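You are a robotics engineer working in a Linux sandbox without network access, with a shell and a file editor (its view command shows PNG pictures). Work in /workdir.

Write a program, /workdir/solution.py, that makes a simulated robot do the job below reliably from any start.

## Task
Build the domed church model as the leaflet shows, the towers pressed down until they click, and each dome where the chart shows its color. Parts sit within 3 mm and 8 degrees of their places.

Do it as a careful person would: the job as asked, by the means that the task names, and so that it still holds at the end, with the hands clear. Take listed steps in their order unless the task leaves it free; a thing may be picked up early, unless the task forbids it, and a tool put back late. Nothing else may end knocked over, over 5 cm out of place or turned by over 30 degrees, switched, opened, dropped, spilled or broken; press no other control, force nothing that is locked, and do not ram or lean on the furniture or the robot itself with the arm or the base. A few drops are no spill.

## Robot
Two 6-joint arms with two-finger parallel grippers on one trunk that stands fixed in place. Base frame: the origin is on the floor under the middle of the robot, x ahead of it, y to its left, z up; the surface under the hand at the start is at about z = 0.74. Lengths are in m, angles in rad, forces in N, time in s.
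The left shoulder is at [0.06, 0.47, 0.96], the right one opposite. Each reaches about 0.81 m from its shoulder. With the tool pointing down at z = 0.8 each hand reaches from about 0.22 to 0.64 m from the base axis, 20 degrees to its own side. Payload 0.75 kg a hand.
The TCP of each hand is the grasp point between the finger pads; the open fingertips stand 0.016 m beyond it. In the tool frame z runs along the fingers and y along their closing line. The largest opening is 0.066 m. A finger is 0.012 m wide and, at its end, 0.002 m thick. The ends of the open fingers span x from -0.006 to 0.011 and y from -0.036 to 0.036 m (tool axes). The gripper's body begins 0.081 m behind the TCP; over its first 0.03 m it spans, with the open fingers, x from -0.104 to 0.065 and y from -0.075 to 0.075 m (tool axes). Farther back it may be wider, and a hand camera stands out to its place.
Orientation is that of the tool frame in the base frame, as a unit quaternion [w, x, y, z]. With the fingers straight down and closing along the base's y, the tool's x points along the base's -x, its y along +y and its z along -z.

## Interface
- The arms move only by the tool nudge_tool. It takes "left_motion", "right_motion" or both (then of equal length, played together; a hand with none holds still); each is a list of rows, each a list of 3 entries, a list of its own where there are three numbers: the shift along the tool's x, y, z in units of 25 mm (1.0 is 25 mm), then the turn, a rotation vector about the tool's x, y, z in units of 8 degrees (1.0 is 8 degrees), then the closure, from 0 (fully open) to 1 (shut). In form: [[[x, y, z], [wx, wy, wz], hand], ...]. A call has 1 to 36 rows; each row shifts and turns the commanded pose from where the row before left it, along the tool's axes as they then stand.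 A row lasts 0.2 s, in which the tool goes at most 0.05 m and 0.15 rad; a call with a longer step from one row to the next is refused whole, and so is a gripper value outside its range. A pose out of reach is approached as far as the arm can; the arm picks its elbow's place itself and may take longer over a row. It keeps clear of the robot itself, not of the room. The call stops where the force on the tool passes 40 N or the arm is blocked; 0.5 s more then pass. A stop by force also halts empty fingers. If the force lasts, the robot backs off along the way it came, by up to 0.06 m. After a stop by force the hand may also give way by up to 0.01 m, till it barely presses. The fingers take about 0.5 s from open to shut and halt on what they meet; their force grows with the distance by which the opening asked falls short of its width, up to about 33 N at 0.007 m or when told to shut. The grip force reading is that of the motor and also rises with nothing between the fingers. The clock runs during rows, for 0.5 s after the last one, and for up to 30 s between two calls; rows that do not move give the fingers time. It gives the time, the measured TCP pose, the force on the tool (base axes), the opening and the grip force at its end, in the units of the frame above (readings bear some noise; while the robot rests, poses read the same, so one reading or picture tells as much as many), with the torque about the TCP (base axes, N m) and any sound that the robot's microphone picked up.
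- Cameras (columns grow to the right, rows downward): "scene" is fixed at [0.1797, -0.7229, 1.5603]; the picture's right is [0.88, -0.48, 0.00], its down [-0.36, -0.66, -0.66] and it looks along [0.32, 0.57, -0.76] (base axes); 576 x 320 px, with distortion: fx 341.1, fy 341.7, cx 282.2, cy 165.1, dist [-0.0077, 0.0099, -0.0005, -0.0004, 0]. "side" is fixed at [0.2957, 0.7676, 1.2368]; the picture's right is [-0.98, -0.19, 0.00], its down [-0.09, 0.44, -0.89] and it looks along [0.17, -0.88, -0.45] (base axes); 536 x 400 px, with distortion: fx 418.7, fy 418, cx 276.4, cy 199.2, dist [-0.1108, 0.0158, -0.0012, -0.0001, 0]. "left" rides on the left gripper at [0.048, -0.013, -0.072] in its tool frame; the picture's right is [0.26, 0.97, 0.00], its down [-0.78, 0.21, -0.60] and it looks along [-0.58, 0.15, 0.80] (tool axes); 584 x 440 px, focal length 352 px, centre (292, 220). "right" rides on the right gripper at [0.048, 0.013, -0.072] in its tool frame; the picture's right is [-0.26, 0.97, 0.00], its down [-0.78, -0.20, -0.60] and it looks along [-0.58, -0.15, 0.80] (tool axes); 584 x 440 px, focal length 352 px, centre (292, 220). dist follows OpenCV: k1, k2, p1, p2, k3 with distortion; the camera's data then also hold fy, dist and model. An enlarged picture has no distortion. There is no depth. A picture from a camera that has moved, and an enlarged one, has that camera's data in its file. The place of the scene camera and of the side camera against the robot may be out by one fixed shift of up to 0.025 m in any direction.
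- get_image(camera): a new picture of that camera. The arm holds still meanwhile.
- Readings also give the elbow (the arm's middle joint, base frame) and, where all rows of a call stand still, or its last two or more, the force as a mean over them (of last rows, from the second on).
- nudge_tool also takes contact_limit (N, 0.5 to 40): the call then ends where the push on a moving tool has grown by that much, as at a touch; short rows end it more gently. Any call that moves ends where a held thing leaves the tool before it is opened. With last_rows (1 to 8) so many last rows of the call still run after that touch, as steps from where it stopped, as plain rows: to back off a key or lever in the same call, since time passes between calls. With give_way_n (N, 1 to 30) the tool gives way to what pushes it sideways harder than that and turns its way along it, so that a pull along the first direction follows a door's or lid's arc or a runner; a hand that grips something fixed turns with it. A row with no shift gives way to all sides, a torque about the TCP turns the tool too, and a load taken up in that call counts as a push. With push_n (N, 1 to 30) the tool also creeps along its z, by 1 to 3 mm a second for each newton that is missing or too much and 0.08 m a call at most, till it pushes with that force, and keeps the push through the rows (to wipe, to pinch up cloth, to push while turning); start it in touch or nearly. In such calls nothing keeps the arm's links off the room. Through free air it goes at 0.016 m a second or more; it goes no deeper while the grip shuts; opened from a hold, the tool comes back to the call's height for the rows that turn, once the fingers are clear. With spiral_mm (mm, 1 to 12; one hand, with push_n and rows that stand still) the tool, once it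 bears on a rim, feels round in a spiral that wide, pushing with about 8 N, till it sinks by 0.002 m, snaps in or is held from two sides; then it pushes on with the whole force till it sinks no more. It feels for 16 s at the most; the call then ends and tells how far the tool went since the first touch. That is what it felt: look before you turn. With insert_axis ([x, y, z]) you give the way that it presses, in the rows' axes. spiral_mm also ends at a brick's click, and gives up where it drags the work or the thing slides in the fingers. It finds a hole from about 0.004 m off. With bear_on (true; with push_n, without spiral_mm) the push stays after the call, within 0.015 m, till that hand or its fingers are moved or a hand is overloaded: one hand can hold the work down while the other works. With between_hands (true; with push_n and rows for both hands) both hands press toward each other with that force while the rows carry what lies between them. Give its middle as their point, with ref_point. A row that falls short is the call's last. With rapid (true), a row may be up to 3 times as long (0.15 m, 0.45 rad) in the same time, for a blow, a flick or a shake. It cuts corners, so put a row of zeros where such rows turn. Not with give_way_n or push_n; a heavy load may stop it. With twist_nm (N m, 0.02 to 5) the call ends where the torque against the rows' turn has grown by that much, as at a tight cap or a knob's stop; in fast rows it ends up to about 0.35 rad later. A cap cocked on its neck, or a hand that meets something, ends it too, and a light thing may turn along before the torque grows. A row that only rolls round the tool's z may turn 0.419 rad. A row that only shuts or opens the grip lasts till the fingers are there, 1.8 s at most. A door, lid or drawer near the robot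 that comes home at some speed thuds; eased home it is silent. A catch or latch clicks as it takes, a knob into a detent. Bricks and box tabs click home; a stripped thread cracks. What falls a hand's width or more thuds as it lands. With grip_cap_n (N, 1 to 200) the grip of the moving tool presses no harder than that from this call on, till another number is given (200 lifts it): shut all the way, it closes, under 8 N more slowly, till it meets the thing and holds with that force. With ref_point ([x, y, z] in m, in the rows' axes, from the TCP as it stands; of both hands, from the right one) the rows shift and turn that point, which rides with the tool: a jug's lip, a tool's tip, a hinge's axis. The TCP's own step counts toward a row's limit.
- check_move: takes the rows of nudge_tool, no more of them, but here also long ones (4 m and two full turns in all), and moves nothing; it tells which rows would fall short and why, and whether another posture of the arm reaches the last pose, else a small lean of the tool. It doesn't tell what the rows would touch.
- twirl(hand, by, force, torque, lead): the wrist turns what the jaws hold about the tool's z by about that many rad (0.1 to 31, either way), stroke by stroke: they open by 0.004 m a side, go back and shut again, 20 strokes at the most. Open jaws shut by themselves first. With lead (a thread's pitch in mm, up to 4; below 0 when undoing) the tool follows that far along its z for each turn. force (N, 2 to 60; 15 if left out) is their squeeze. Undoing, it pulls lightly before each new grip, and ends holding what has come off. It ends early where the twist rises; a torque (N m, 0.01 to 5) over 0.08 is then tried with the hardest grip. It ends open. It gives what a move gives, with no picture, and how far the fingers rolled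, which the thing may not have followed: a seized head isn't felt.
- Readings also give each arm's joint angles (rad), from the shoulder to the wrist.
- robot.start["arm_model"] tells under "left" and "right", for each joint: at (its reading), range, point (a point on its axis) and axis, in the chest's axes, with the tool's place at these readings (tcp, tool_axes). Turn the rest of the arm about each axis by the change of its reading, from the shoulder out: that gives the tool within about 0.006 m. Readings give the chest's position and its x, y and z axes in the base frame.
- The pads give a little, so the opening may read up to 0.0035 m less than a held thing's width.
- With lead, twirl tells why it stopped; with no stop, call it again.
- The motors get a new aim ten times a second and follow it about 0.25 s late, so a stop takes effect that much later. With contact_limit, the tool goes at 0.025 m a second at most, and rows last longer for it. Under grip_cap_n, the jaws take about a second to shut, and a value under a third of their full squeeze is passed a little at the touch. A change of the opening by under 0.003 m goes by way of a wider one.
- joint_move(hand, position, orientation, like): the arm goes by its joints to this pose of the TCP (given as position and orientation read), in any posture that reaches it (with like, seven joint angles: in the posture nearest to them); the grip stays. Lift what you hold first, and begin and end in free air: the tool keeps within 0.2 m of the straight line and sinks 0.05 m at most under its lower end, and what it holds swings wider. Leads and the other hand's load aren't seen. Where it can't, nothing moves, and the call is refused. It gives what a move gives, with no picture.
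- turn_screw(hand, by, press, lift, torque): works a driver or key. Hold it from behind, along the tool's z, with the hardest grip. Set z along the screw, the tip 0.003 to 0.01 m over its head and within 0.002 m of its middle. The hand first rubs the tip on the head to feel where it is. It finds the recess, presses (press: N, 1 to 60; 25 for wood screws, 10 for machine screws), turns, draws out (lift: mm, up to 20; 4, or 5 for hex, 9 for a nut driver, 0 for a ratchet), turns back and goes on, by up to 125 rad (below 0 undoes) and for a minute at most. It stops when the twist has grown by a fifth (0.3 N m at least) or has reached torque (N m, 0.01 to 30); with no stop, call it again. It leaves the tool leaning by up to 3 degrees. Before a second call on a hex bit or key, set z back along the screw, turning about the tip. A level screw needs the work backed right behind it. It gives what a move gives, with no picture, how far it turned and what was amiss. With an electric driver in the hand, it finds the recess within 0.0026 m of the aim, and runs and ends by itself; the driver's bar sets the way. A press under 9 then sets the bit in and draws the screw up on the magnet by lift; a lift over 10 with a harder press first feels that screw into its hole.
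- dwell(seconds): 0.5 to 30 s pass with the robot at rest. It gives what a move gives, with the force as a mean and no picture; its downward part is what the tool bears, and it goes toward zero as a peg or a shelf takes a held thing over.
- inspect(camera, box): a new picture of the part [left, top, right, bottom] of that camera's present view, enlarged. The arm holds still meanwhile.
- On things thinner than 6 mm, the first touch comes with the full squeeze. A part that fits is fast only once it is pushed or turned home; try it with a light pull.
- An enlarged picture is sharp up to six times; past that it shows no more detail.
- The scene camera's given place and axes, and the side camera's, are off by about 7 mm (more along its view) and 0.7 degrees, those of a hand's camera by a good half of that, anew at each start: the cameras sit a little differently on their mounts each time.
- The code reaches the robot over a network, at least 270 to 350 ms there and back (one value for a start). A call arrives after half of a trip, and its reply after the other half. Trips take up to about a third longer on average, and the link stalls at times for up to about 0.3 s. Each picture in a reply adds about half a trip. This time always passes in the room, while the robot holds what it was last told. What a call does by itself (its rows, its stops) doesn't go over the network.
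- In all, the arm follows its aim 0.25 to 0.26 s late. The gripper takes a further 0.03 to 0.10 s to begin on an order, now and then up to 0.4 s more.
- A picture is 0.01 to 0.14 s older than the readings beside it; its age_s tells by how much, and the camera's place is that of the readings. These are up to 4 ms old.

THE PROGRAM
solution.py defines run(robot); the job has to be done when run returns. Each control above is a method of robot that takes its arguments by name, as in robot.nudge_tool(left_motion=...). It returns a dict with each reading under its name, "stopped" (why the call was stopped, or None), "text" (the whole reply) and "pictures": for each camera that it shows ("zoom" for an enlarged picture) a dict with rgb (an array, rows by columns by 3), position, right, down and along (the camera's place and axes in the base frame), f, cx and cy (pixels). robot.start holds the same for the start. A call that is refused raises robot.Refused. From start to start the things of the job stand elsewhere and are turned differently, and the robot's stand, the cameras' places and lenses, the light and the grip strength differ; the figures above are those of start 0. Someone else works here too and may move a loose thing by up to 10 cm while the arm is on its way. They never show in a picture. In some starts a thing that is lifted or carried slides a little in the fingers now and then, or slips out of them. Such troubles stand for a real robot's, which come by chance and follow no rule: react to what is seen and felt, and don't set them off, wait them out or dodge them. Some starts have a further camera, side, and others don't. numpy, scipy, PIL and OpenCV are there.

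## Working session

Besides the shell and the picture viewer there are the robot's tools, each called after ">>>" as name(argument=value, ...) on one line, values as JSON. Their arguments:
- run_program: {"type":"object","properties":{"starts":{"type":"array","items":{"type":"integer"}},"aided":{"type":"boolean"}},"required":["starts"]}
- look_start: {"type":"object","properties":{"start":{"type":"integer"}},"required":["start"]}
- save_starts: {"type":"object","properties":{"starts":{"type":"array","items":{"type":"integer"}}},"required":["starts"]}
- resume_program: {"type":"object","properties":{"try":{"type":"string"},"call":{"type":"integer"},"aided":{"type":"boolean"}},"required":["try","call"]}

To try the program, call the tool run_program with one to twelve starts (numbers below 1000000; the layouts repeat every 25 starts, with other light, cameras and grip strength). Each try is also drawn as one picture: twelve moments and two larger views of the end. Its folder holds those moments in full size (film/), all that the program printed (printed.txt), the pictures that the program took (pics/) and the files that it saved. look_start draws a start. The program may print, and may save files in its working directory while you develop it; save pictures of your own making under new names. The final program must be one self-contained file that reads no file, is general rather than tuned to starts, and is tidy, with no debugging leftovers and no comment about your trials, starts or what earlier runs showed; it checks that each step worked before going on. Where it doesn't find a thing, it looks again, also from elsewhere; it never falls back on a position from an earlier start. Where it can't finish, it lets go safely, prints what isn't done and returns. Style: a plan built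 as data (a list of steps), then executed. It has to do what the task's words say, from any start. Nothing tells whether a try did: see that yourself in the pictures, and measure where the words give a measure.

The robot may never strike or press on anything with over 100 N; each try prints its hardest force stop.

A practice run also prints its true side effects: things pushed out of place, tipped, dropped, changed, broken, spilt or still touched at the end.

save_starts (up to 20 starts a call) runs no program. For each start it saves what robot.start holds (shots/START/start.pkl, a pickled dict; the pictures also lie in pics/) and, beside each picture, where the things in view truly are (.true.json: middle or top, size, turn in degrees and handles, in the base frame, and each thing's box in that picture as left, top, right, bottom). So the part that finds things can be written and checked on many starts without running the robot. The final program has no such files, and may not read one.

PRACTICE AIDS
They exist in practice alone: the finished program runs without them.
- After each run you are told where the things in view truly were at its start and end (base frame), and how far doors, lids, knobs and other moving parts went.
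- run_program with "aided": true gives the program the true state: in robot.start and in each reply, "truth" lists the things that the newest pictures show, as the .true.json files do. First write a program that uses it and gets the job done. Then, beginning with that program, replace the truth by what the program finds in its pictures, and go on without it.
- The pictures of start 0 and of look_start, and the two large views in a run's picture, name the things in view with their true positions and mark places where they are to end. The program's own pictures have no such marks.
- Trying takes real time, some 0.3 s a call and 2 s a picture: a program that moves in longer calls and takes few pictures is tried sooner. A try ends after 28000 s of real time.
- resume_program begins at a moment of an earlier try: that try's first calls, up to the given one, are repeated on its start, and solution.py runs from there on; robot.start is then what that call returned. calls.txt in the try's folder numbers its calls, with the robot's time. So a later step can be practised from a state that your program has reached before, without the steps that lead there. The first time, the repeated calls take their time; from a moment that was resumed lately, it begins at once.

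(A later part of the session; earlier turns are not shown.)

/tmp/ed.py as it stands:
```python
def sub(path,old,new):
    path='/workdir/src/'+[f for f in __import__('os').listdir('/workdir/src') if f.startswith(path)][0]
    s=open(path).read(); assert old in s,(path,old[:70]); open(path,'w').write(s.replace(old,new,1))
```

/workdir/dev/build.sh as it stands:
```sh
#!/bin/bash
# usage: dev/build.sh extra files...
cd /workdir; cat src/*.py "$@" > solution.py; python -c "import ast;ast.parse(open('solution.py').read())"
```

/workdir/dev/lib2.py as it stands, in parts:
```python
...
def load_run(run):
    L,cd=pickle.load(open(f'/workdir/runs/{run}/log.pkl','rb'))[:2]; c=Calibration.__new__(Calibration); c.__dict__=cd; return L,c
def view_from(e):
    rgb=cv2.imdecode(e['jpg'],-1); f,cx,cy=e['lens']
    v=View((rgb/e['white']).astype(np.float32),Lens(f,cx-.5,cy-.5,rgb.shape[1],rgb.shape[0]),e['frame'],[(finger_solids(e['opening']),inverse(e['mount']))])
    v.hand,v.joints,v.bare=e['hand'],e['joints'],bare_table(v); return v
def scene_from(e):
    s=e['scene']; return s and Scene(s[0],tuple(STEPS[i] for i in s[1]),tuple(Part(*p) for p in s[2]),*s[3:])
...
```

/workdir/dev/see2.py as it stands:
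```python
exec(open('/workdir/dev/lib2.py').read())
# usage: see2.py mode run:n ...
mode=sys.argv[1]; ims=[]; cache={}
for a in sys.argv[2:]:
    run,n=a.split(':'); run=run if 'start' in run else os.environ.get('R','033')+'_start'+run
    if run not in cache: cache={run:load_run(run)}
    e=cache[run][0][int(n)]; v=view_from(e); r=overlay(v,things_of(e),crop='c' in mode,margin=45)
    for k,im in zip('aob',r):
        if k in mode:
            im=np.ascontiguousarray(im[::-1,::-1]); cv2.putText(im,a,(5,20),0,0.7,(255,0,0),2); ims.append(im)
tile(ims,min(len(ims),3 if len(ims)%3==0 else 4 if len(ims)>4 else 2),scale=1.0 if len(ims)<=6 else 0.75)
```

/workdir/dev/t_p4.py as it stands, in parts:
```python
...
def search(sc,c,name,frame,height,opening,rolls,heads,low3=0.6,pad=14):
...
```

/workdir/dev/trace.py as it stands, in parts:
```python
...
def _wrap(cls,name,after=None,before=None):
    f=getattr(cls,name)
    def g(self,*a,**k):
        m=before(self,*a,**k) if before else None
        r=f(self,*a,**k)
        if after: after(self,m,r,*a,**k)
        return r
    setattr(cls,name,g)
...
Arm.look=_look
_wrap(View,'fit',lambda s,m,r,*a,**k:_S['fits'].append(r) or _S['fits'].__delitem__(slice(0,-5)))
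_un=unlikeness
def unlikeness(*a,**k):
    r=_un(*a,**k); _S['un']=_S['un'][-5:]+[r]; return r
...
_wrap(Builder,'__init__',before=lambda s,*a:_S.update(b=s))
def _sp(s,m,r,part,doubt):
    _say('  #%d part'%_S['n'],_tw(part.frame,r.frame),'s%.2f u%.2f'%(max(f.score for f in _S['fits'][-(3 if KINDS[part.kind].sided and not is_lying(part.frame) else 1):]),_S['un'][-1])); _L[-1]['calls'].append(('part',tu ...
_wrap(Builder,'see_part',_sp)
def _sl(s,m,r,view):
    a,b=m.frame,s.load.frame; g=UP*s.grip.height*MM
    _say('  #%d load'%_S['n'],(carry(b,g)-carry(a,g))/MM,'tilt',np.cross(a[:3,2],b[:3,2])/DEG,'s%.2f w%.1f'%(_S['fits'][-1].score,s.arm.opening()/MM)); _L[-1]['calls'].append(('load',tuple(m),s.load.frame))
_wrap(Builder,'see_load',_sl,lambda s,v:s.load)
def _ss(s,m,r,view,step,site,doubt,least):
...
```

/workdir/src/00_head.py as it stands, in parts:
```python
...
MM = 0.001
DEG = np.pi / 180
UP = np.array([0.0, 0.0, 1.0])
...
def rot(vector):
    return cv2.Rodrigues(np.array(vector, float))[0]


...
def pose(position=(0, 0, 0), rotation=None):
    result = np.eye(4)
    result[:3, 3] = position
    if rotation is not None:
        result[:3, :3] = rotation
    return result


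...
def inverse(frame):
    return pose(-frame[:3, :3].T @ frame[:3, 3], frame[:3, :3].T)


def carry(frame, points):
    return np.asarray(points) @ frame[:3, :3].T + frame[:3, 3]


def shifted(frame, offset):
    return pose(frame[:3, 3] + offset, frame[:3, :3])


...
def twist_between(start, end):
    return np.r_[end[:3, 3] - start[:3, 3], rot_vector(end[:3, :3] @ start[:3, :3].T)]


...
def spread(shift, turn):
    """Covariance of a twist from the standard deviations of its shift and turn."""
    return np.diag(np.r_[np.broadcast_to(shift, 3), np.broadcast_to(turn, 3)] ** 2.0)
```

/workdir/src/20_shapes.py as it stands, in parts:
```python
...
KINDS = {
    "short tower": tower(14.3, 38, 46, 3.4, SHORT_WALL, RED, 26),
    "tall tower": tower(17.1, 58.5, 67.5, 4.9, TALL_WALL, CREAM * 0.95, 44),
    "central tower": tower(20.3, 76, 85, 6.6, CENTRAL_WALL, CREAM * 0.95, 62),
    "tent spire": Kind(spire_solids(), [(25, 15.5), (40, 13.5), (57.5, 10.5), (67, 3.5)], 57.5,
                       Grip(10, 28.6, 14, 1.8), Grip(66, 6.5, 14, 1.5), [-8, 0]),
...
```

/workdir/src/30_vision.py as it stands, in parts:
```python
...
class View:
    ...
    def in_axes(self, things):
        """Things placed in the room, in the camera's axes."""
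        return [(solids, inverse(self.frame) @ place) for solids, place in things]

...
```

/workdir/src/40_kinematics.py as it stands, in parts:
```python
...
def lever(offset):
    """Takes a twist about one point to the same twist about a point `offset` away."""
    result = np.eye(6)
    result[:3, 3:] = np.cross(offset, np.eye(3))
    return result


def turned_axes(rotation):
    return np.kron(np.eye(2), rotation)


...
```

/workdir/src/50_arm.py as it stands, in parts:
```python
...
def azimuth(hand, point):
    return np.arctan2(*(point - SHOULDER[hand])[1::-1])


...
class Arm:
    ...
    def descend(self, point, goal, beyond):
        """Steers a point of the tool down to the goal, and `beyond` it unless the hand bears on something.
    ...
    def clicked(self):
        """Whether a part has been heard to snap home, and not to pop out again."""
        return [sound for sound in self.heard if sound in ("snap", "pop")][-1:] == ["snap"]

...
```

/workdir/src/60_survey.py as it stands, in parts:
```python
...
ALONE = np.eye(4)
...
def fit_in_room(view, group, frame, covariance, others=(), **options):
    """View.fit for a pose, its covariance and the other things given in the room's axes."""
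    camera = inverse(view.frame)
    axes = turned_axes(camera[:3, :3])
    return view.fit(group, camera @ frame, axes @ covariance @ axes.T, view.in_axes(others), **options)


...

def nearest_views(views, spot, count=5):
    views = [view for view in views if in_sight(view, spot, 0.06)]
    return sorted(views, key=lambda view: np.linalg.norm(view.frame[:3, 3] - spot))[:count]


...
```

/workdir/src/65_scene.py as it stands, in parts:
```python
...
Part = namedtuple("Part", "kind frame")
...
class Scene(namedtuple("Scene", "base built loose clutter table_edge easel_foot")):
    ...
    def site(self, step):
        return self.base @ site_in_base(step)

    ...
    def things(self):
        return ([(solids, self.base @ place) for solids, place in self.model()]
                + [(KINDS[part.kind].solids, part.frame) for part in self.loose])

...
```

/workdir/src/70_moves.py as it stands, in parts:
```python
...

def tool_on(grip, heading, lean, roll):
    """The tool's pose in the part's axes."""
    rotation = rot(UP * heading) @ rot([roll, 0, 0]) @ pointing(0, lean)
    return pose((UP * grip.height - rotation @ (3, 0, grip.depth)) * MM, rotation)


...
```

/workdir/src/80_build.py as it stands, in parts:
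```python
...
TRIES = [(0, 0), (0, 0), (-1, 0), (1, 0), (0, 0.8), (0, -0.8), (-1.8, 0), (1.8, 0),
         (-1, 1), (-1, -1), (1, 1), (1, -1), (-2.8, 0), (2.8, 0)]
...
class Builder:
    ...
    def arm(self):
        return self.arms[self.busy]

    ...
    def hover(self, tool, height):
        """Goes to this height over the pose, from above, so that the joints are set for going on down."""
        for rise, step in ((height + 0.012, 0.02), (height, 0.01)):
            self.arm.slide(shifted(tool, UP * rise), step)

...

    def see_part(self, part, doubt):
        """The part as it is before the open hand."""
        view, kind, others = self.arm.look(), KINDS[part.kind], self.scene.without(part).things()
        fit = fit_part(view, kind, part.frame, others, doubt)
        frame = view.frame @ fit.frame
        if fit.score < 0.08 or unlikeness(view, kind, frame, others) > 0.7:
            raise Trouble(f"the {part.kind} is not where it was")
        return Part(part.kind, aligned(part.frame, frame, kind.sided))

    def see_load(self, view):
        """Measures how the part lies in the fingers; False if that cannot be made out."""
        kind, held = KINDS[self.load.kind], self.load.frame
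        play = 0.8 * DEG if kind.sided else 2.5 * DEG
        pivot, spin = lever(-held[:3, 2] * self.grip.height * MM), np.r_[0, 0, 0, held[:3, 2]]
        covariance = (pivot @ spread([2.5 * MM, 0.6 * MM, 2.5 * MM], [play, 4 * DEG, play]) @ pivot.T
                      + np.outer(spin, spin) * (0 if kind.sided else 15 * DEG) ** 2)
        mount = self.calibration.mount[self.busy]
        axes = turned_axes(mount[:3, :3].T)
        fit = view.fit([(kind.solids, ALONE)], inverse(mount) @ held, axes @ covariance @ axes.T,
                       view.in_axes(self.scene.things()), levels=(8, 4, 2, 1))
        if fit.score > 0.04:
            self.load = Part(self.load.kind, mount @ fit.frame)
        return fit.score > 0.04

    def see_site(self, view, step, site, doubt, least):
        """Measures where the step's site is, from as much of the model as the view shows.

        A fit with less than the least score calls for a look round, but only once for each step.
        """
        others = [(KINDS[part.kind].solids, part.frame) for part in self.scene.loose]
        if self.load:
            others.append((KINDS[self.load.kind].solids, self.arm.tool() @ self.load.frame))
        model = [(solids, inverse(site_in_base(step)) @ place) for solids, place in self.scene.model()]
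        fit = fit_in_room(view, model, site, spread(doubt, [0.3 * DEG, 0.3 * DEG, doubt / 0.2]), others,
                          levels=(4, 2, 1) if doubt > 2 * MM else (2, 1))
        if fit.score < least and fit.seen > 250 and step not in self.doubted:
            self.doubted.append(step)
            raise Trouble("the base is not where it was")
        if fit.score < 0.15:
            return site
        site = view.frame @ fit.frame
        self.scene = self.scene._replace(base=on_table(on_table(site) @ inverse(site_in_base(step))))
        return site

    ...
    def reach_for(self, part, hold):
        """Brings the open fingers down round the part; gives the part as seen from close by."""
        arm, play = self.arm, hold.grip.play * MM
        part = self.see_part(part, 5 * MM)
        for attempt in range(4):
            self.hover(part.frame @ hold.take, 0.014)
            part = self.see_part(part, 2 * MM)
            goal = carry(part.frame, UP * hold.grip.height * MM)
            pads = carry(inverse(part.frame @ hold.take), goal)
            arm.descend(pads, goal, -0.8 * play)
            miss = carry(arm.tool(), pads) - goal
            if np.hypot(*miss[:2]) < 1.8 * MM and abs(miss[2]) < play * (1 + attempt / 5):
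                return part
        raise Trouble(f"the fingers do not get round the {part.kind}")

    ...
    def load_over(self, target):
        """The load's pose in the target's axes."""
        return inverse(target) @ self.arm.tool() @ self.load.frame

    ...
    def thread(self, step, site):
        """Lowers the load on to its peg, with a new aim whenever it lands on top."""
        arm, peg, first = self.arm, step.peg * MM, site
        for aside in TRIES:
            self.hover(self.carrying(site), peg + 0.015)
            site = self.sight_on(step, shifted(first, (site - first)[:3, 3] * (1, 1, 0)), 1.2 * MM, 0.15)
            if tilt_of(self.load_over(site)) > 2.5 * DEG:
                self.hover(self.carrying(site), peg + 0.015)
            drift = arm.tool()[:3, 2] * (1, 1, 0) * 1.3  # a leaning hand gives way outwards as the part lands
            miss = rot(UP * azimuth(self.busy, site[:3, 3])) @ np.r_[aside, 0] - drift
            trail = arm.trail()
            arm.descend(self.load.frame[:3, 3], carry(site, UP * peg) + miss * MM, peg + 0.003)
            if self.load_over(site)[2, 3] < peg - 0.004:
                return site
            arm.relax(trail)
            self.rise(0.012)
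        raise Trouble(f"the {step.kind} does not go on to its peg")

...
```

```bash
cd /workdir; cp -r src src_old5; python - <<'E'
import re,glob,numpy as np
A=[];B=[]
for f in sorted(glob.glob('runs/03[79]_start*/trace.txt')):
    k=0
    for l in open(f):
        if 'PICK' in l: k=0; cur=l.split('[')[0][10:].strip()
        m=re.search(r'#(\d+) part .* s(\S+) u(\S+)',l)
        if m: (A if k==0 else B).append((float(m[3]),float(m[2]),f[5:16],m[1],cur)); k+=1
for X in (A,B):
    print(len(X),np.percentile([x[0] for x in X],[50,90,99,100]),np.percentile([x[1] for x in X],[0,1,10,50])); print(sorted(X)[-4:]); print(sorted(X,key=lambda x:x[1])[:4])
E
cat > /tmp/e1.py <<'E'
exec(open('/tmp/ed.py').read())
sub('80','''    def see_load(self, view):
        """Measures how the part lies in the fingers; False if that cannot be made out."""
        kind, held = KINDS[self.load.kind], self.load.frame
        play = 0.8 * DEG if kind.sided else 2.5 * DEG
        pivot, spin = lever(-held[:3, 2] * self.grip.height * MM), np.r_[0, 0, 0, held[:3, 2]]
        covariance = (pivot @ spread([2.5 * MM, 0.6 * MM, 2.5 * MM], [play, 4 * DEG, play]) @ pivot.T
                      + np.outer(spin, spin) * (0 if kind.sided else 15 * DEG) ** 2)
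        mount = self.calibration.mount[self.busy]
        axes = turned_axes(mount[:3, :3].T)
        fit = view.fit([(kind.solids, ALONE)], inverse(mount) @ held, axes @ covariance @ axes.T,
                       view.in_axes(self.scene.things()), levels=(8, 4, 2, 1))
        if fit.score > 0.04:
            self.load = Part(self.load.kind, mount @ fit.frame)
        return fit.score > 0.04
''','''    def see_load(self, view):
        """Measures how the part lies in the fingers; False if that cannot be made out."""
        kind, mount, others = KINDS[self.load.kind], self.calibration.mount[self.busy], self.scene.things()
        tool, grip = view.frame @ inverse(mount), self.grip
        fit = fit_load(view, kind, tool, self.load.frame, grip.height, others)
        if kind.sided and fit.score < 0.22:  # straight sides can slide with no change of the opening
            for slide in np.arange(6, kind.seat - self.grip.height + 3, 6):
                lower = self.load.frame @ pose(-UP * slide * MM)
                other = fit_load(view, kind, tool, lower, self.grip.height + slide, others)
                if other.score > fit.score + 0.03:
                    fit, grip = other, self.grip._replace(height=self.grip.height + slide)
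        if fit.score < 0.05:
            return not kind.sided and unlikeness(view, kind, tool @ self.load.frame, others) < 0.6
        self.load, self.grip = Part(self.load.kind, mount @ fit.frame), grip
        return True
''')
sub('60','''def nearest_views(''','''def fit_load(view, kind, tool, held, height, others):
    """Fits a part that the tool holds near this pose (in its own axes), pinched at this height."""
    play = 0.8 * DEG if kind.sided else 2.5 * DEG
    pivot, spin = lever(-held[:3, 2] * height * MM), np.r_[0, 0, 0, held[:3, 2]]
    covariance = (pivot @ spread([2.5 * MM, 0.6 * MM, 2.5 * MM], [play, 4 * DEG, play]) @ pivot.T
                  + np.outer(spin, spin) * (0 if kind.sided else 15 * DEG) ** 2)
    axes = turned_axes(tool[:3, :3])
    return fit_in_room(view, [(kind.solids, ALONE)], tool @ held, axes @ covariance @ axes.T, others,
                       levels=(8, 4, 2, 1))


def nearest_views(''')
sub('80','''    def see_part(self, part, doubt):
        """The part as it is before the open hand."""''','''    def see_part(self, part, doubt, most_unlike):
        """The part as it is before the open hand."""''')
sub('80','unlikeness(view, kind, frame, others) > 0.7:','unlikeness(view, kind, frame, others) > most_unlike:')
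sub('80','''        arm, play = self.arm, hold.grip.play * MM
        part = self.see_part(part, 5 * MM)
        for attempt in range(4):
            self.hover(part.frame @ hold.take, 0.014)
            part = self.see_part(part, 2 * MM)
            goal = carry(part.frame, UP * hold.grip.height * MM)
            pads = carry(inverse(part.frame @ hold.take), goal)
            arm.descend(pads, goal, -0.8 * play)
            miss = carry(arm.tool(), pads) - goal
            if np.hypot(*miss[:2]) < 1.8 * MM and abs(miss[2]) < play * (1 + attempt / 5):
                return part
''','''        arm, play, allowance = self.arm, hold.grip.play * MM, np.zeros(3)
        part = self.see_part(part, 5 * MM, 0.7)
        for attempt in range(4):
            self.hover(shifted(part.frame @ hold.take, allowance), 0.014)
            part = self.see_part(part, 2 * MM, 0.9)  # the hand now shades it
            goal = carry(part.frame, UP * hold.grip.height * MM)
            pads = carry(inverse(part.frame @ hold.take), goal)
            arm.descend(pads, goal + allowance, -0.8 * play)
            miss = carry(arm.tool(), pads) - goal
            if np.hypot(*miss[:2]) < 1.8 * MM and abs(miss[2]) < play * (1 + attempt / 5):
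                return part
            allowance[:2] -= np.clip(0.5 * miss[:2], -1.5 * MM, 1.5 * MM)
''')
sub('80','''            drift = arm.tool()[:3, 2] * (1, 1, 0) * 1.3  # a leaning hand gives way outwards as the part lands
            miss = rot(UP * azimuth(self.busy, site[:3, 3])) @ np.r_[aside, 0] - drift
''','''            # the arm gives way outwards as the part lands, the more so if the hand leans
            miss = (rot(UP * azimuth(self.busy, site[:3, 3])) @ (out - 0.4, across, 0)
                    - arm.tool()[:3, 2] * (1.3, 1.3, 0))
''')
sub('80','for aside in TRIES:','for out, across in TRIES:')
sub('80','if self.load_over(site)[2, 3] < peg - 0.004:','if arm.clicked() or self.load_over(site)[2, 3] < peg - 0.004:')
E
python /tmp/e1.py
cat > dev/t_l2.py <<'E'
exec(open('/workdir/dev/lib2.py').read())
class FB(Builder):
    def __init__(s): pass
for a in sys.argv[1:]:
    run,n=a.split(':'); L,c=load_run(run); e=L[int(n)]; v=view_from(e); b=FB(); b.calibration=c; b.busy=e['hand']; b.scene=scene_from(e)
    call=[x for x in e['calls'] if x[0]=='load'][0]; b.load=Part(*call[1]); k=KINDS[b.load.kind]; b.grip=k.body
    fits=[]; f0=fit_load
    def fit_load(*a): r=f0(*a); fits.append(round(float(r.score),2)); return r
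    t=time.time(); ok=b.see_load(v); fit_load=f0
    print(a,b.load.kind,ok,fits,'grip',b.grip.height,'pads at',(carry(inverse(b.load.frame),np.array([3,0,k.body.depth])*MM)/MM).round(1),'vs logged',twist_between(call[2],b.load.frame)[:3].round(4)/MM,'%.1fs'%(time.time()-t))
E
python dev/t_l2.py 039_start7:55 039_start7:56 039_start7:58 039_start7:66 039_start3:66 039_start8:137 037_start18:109 039_start14:40 037_start10:136 039_start7:49
```

```text
511 [0.14  0.22  0.329 0.49 ] [0.17 0.23 0.33 0.52]
[(0.35, 0.5, '037_start10', '69', 'tall tower'), (0.36, 0.33, '039_start15', '143', 'pink dome'), (0.36, 0.44, '039_start15', '25', 'short tower'), (0.49, 0.46, '039_start15', '66', 'tall tower')]
[(0.11, 0.17, '039_start6/', '109', 'orange dome'), (0.22, 0.19, '037_start20', '201', 'red dome'), (0.13, 0.21, '037_start21', '170', 'orange dome'), (0.15, 0.22, '037_start12', '190', 'orange dome')]
609 [0.23   0.36   0.4992 0.7   ] [0.1  0.18 0.24 0.38]
[(0.52, 0.28, '039_start15', '163', 'pink dome'), (0.56, 0.35, '039_start15', '67', 'tall tower'), (0.61, 0.35, '037_start10', '50', 'tall tower'), (0.7, 0.25, '039_start15', '144', 'pink dome')]
[(0.36, 0.1, '037_start20', '202', 'red dome'), (0.27, 0.16, '037_start13', '98', 'pink dome'), (0.26, 0.17, '037_start10', '130', 'orange dome'), (0.24, 0.17, '037_start13', '99', 'pink dome')]
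039_start7:55 tall tower True [0.1, 0.4, 0.4, 0.4, 0.41] grip 50.0 pads at [ 2.3  0.2 65.7] vs logged [ 6.7 -0.3 21.1] 0.3s
039_start7:56 tall tower True [0.09, 0.07, 0.37, 0.36, 0.39] grip 56.0 pads at [ 2.1  0.1 66. ] vs logged [ 6.6 -0.1 22.3] 0.3s
039_start7:58 tall tower True [0.12, 0.32, 0.38, 0.38, 0.4] grip 56.0 pads at [ 2.3  0.3 65.4] vs logged [11.5 -0.3 23.5] 0.3s
039_start7:66 tall tower True [0.1, 0.1, 0.08, 0.06, 0.05] grip 44 pads at [ 2.8  0.7 61.1] vs logged [-0.6 -0.1 -0.2] 0.2s
039_start3:66 central tower True [0.37] grip 62 pads at [ 0.9  0.2 80.9] vs logged [-0.  -0.   0.2] 0.1s
039_start8:137 orange dome True [0.04] grip 24 pads at [-1.4 -0.8 25. ] vs logged [0. 0. 0.] 0.1s
037_start18:109 teal dome True [0.07] grip 22 pads at [-0.8  0.9 22.9] vs logged [ 1.  -0.5  0.7] 0.1s
039_start14:40 short tower True [0.21, 0.19, 0.19, 0.19] grip 26 pads at [-0.1  0.2 27.3] vs logged [-0.  0. -0.] 0.2s
037_start10:136 tent spire True [0.22] grip 10 pads at [-0.  -0.2  7.5] vs logged [-0.1  0.  -0.2] 0.1s
039_start7:49 tall tower True [0.43] grip 44 pads at [-0.6  0.1 45.6] vs logged [0.  0.  0.1] 0.1s
```

```bash
cd /workdir; cat > /tmp/e1.py <<'E'
exec(open('/tmp/ed.py').read())
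s=open('/workdir/src/80_build.py').read()
a=s.index('    def see_load('); b=s.index('    def see_site(')
s=s[:a]+'''    def see_load(self, view):
        """Measures how the part lies in the fingers; False if that cannot be made out."""
        (name, held), mount, others = self.load, self.calibration.mount[self.busy], self.scene.things()
        kind, tool, pads = KINDS[name], view.frame @ inverse(mount), pads_of(self.grip)
        fit = fit_load(view, kind, tool, held, pads, others)
        if fit.score < 0.2:  # it may have slid down, or swung about the pads
            guesses = [held @ pose(-UP * slide * MM) for slide in (8, 16, 24) if kind.sided]
            guesses += [pose(pads, rot([0, swing * DEG, 0])) @ pose(-pads) @ held for swing in (-30, -15, 15, 30)]
            fits = [fit_load(view, kind, tool, guess, pads, others) for guess in guesses]
            fit = max([fit] + [other for other in fits if other.score > fit.score + 0.08], key=lambda fit: fit.score)
        if fit.score < 0.05:
            return not kind.sided and unlikeness(view, kind, tool @ held, others) < 0.6
        self.load = Part(name, mount @ fit.frame)
        self.grip = self.grip._replace(height=carry(inverse(self.load.frame), pads)[2] / MM)
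        return True

'''+s[b:]
open('/workdir/src/80_build.py','w').write(s)
sub('60','''def fit_load(view, kind, tool, held, height, others):
    """Fits a part that the tool holds near this pose (in its own axes), pinched at this height."""''','''def fit_load(view, kind, tool, held, pads, others):
    """Fits a part that is pinched between the pads near this pose; both are in the tool's axes."""''')
sub('60','lever(-held[:3, 2] * height * MM), np.r_','lever(held[:3, 3] - pads), np.r_')
sub('70','''def tool_on(grip, heading, lean, roll):''','''def pads_of(grip):
    """Where the pads meet the part, in the tool's axes."""
    return np.array([3, 0, grip.depth]) * MM


def tool_on(grip, heading, lean, roll):''')
sub('70','pose((UP * grip.height - rotation @ (3, 0, grip.depth)) * MM, rotation)','pose(UP * grip.height * MM - rotation @ pads_of(grip), rotation)')
sub('80','''            pads = carry(inverse(part.frame @ hold.take), goal)
''','')
sub('80','arm, play, allowance = self.arm, hold.grip.play * MM, np.zeros(3)','arm, pads, play, allowance = self.arm, pads_of(hold.grip), hold.grip.play * MM, np.zeros(3)')
E
python /tmp/e1.py; sed -i "s/twist_between(call\[2\],b.load.frame)\[:3\].round(4)\/MM/twist_between(call[2],b.load.frame)[:3].round(4)\/MM,(np.cross(call[2][:3,2],b.load.frame[:3,2])\/DEG).round(1)/; s/'grip',b.grip.height,'pads at',.*MM).round(1),'vs/'grip %.1f'%b.grip.height,'vs/" dev/t_l2.py
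python dev/t_l2.py 039_start7:55 039_start7:56 039_start7:58 039_start7:66 039_start3:66 039_start8:137 037_start18:108 037_start18:109 039_start6:89 037_start13:130 039_start11:160 039_start11:161 037_start12:163 039_start11:155 039_start2:130 039_start6:111 037_start21:145; python dev/see2.py ao 039_start7:65 039_start7:66
```

```text
039_start7:55 tall tower True [0.09, 0.4, 0.4, 0.41, 0.09, 0.25, 0.09, 0.08] grip 66.4 vs logged [ 6.8 -0.2 21.7] [ 0.1 -4.  -0.1] 0.5s
039_start7:56 tall tower True [0.09, 0.35, 0.38, 0.37, 0.27, 0.11, 0.09, 0.06] grip 66.2 vs logged [ 6.7 -0.  22.5] [-0.3 -4.3  0.1] 0.5s
039_start7:58 tall tower True [0.13, 0.33, 0.38, 0.38, 0.06, 0.08, 0.1, 0.07] grip 65.8 vs logged [11.5 -0.2 23.9] [ 0.1  4.3 -0. ] 0.5s
039_start7:66 tall tower True [0.15, 0.09, 0.08, 0.06, 0.24, 0.27, 0.03, 0.02] grip 62.9 vs logged [-16.2   2.8  -0.7] [ -2.1 -13.8   0.2] 0.3s
039_start3:66 central tower True [0.37] grip 80.9 vs logged [-0.1 -0.   0.1] [ 0. -0.  0.] 0.1s
039_start8:137 orange dome True [0.02, 0.11, 0.09, 0.17, 0.27] grip 25.4 vs logged [1.7 0.5 0.2] [-0.4  0.   0.1] 0.4s
037_start18:108 teal dome True [0.11, 0.04, 0.04, 0.06, 0.03] grip 21.9 vs logged [ 0.1 -0.2 -0.3] [ 0.3 -0.1 -0. ] 0.3s
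037_start18:109 teal dome True [0.07, 0.05, 0.04, 0.05, 0.04] grip 23.0 vs logged [ 1.8 -0.8  0.6] [0.9 2.9 0.1] 0.3s
039_start6:89 pink dome True [0.16, 0.14, 0.15, 0.09, 0.05] grip 19.6 vs logged [ 0.   0.2 -0.9] [-0.2 -0.7 -0. ] 0.3s
037_start13:130 orange dome True [0.12, 0.09, 0.08, 0.08, 0.04] grip 23.0 vs logged [ 1.6 -0.8 -2.5] [ 1.2  0.1 -0. ] 0.5s
039_start11:160 orange dome True [0.12, 0.12, 0.14, 0.09, 0.04] grip 24.3 vs logged [ 0.   0.1 -0. ] [-0.1 -0.   0. ] 0.4s
039_start11:161 orange dome True [0.1, 0.14, 0.17, 0.1, 0.06] grip 25.2 vs logged [-0.  -1.6 -2.3] [ 2.  -3.1  0.1] 0.4s
037_start12:163 red dome True [0.15, 0.09, 0.1, 0.14, 0.14] grip 28.4 vs logged [-0.   0.1 -0.1] [-0.1 -0.1 -0. ] 0.2s
039_start11:155 blue dome True [0.15, 0.06, 0.07, 0.05, 0.04] grip 22.6 vs logged [ 0.  -0.  -0.1] [ 0. -0. -0.] 0.4s
039_start2:130 red dome True [0.2] grip 26.1 vs logged [ 3.8 -0.6 -1. ] [0.6 7.3 0.2] 0.0s
039_start6:111 orange dome True [0.16, 0.1, 0.11, 0.11, 0.04] grip 22.3 vs logged [-0.2 -0.1 -0.1] [ 0.1 -0.3  0. ] 0.4s
037_start21:145 pink dome True [0.18, 0.12, 0.12, 0.09, 0.04] grip 21.1 vs logged [-0.  -0.   0.1] [-0.   0.2  0. ] 0.3s
```

View /workdir/pics/m.png

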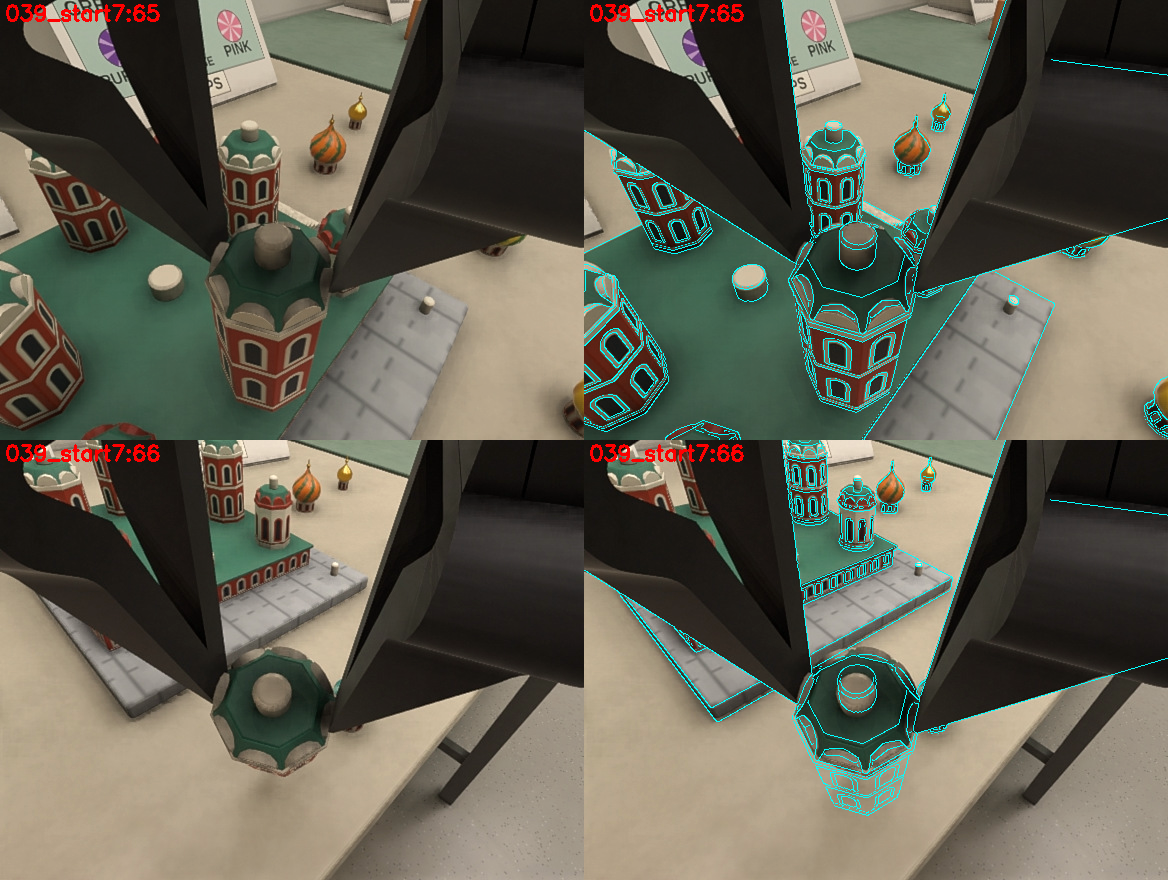

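```bash
cd /workdir; sed -i 's/def _sp(s,m,r,part,doubt):/def _sp(s,m,r,part,*a):/; s/s%.2f w%.1f.%(_S\[.fits.\]\[-1\].score,s.arm.opening()\/MM))/s%.2f w%.1f h%.0f'"'"'%(max(f.score for f in _S["fits"][m[1]:]),s.arm.opening()\/MM,s.grip.height))/' dev/trace.py
python - <<'E'
s=open('/workdir/dev/trace.py').read()
s=s.replace("""def _sl(s,m,r,view):
    a,b=m.frame""","""def _sl(s,m,r,view):
    a,b=m.frame""").replace('_S["fits"][m[1]:]','_S["fits"]').replace("_wrap(Builder,'see_load',_sl,lambda s,v:s.load)","_wrap(Builder,'see_load',_sl,lambda s,v:_S['fits'].clear() or s.load)").replace("slice(0,-5)","slice(0,-9)")
open('/workdir/dev/trace.py','w').write(s)
E
grep -n "_sl\|def _sp" dev/trace.py | cut -c1-260; grep -A2 "def _sl" dev/trace.py | tail -1 | cut -c1-300; dev/build.sh dev/trace.py
```

```text
35:def _sp(s,m,r,part,*a):
38:def _sl(s,m,r,view):
41:_wrap(Builder,'see_load',_sl,lambda s,v:_S['fits'].clear() or s.load)
    _say('  #%d load'%_S['n'],(carry(b,g)-carry(a,g))/MM,'tilt',np.cross(a[:3,2],b[:3,2])/DEG,'s%.2f w%.1f h%.0f'%(max(f.score for f in _S["fits"]),s.arm.opening()/MM,s.grip.height)); _L[-1]['calls'].append(('load',tuple(m),s.load.frame))
```

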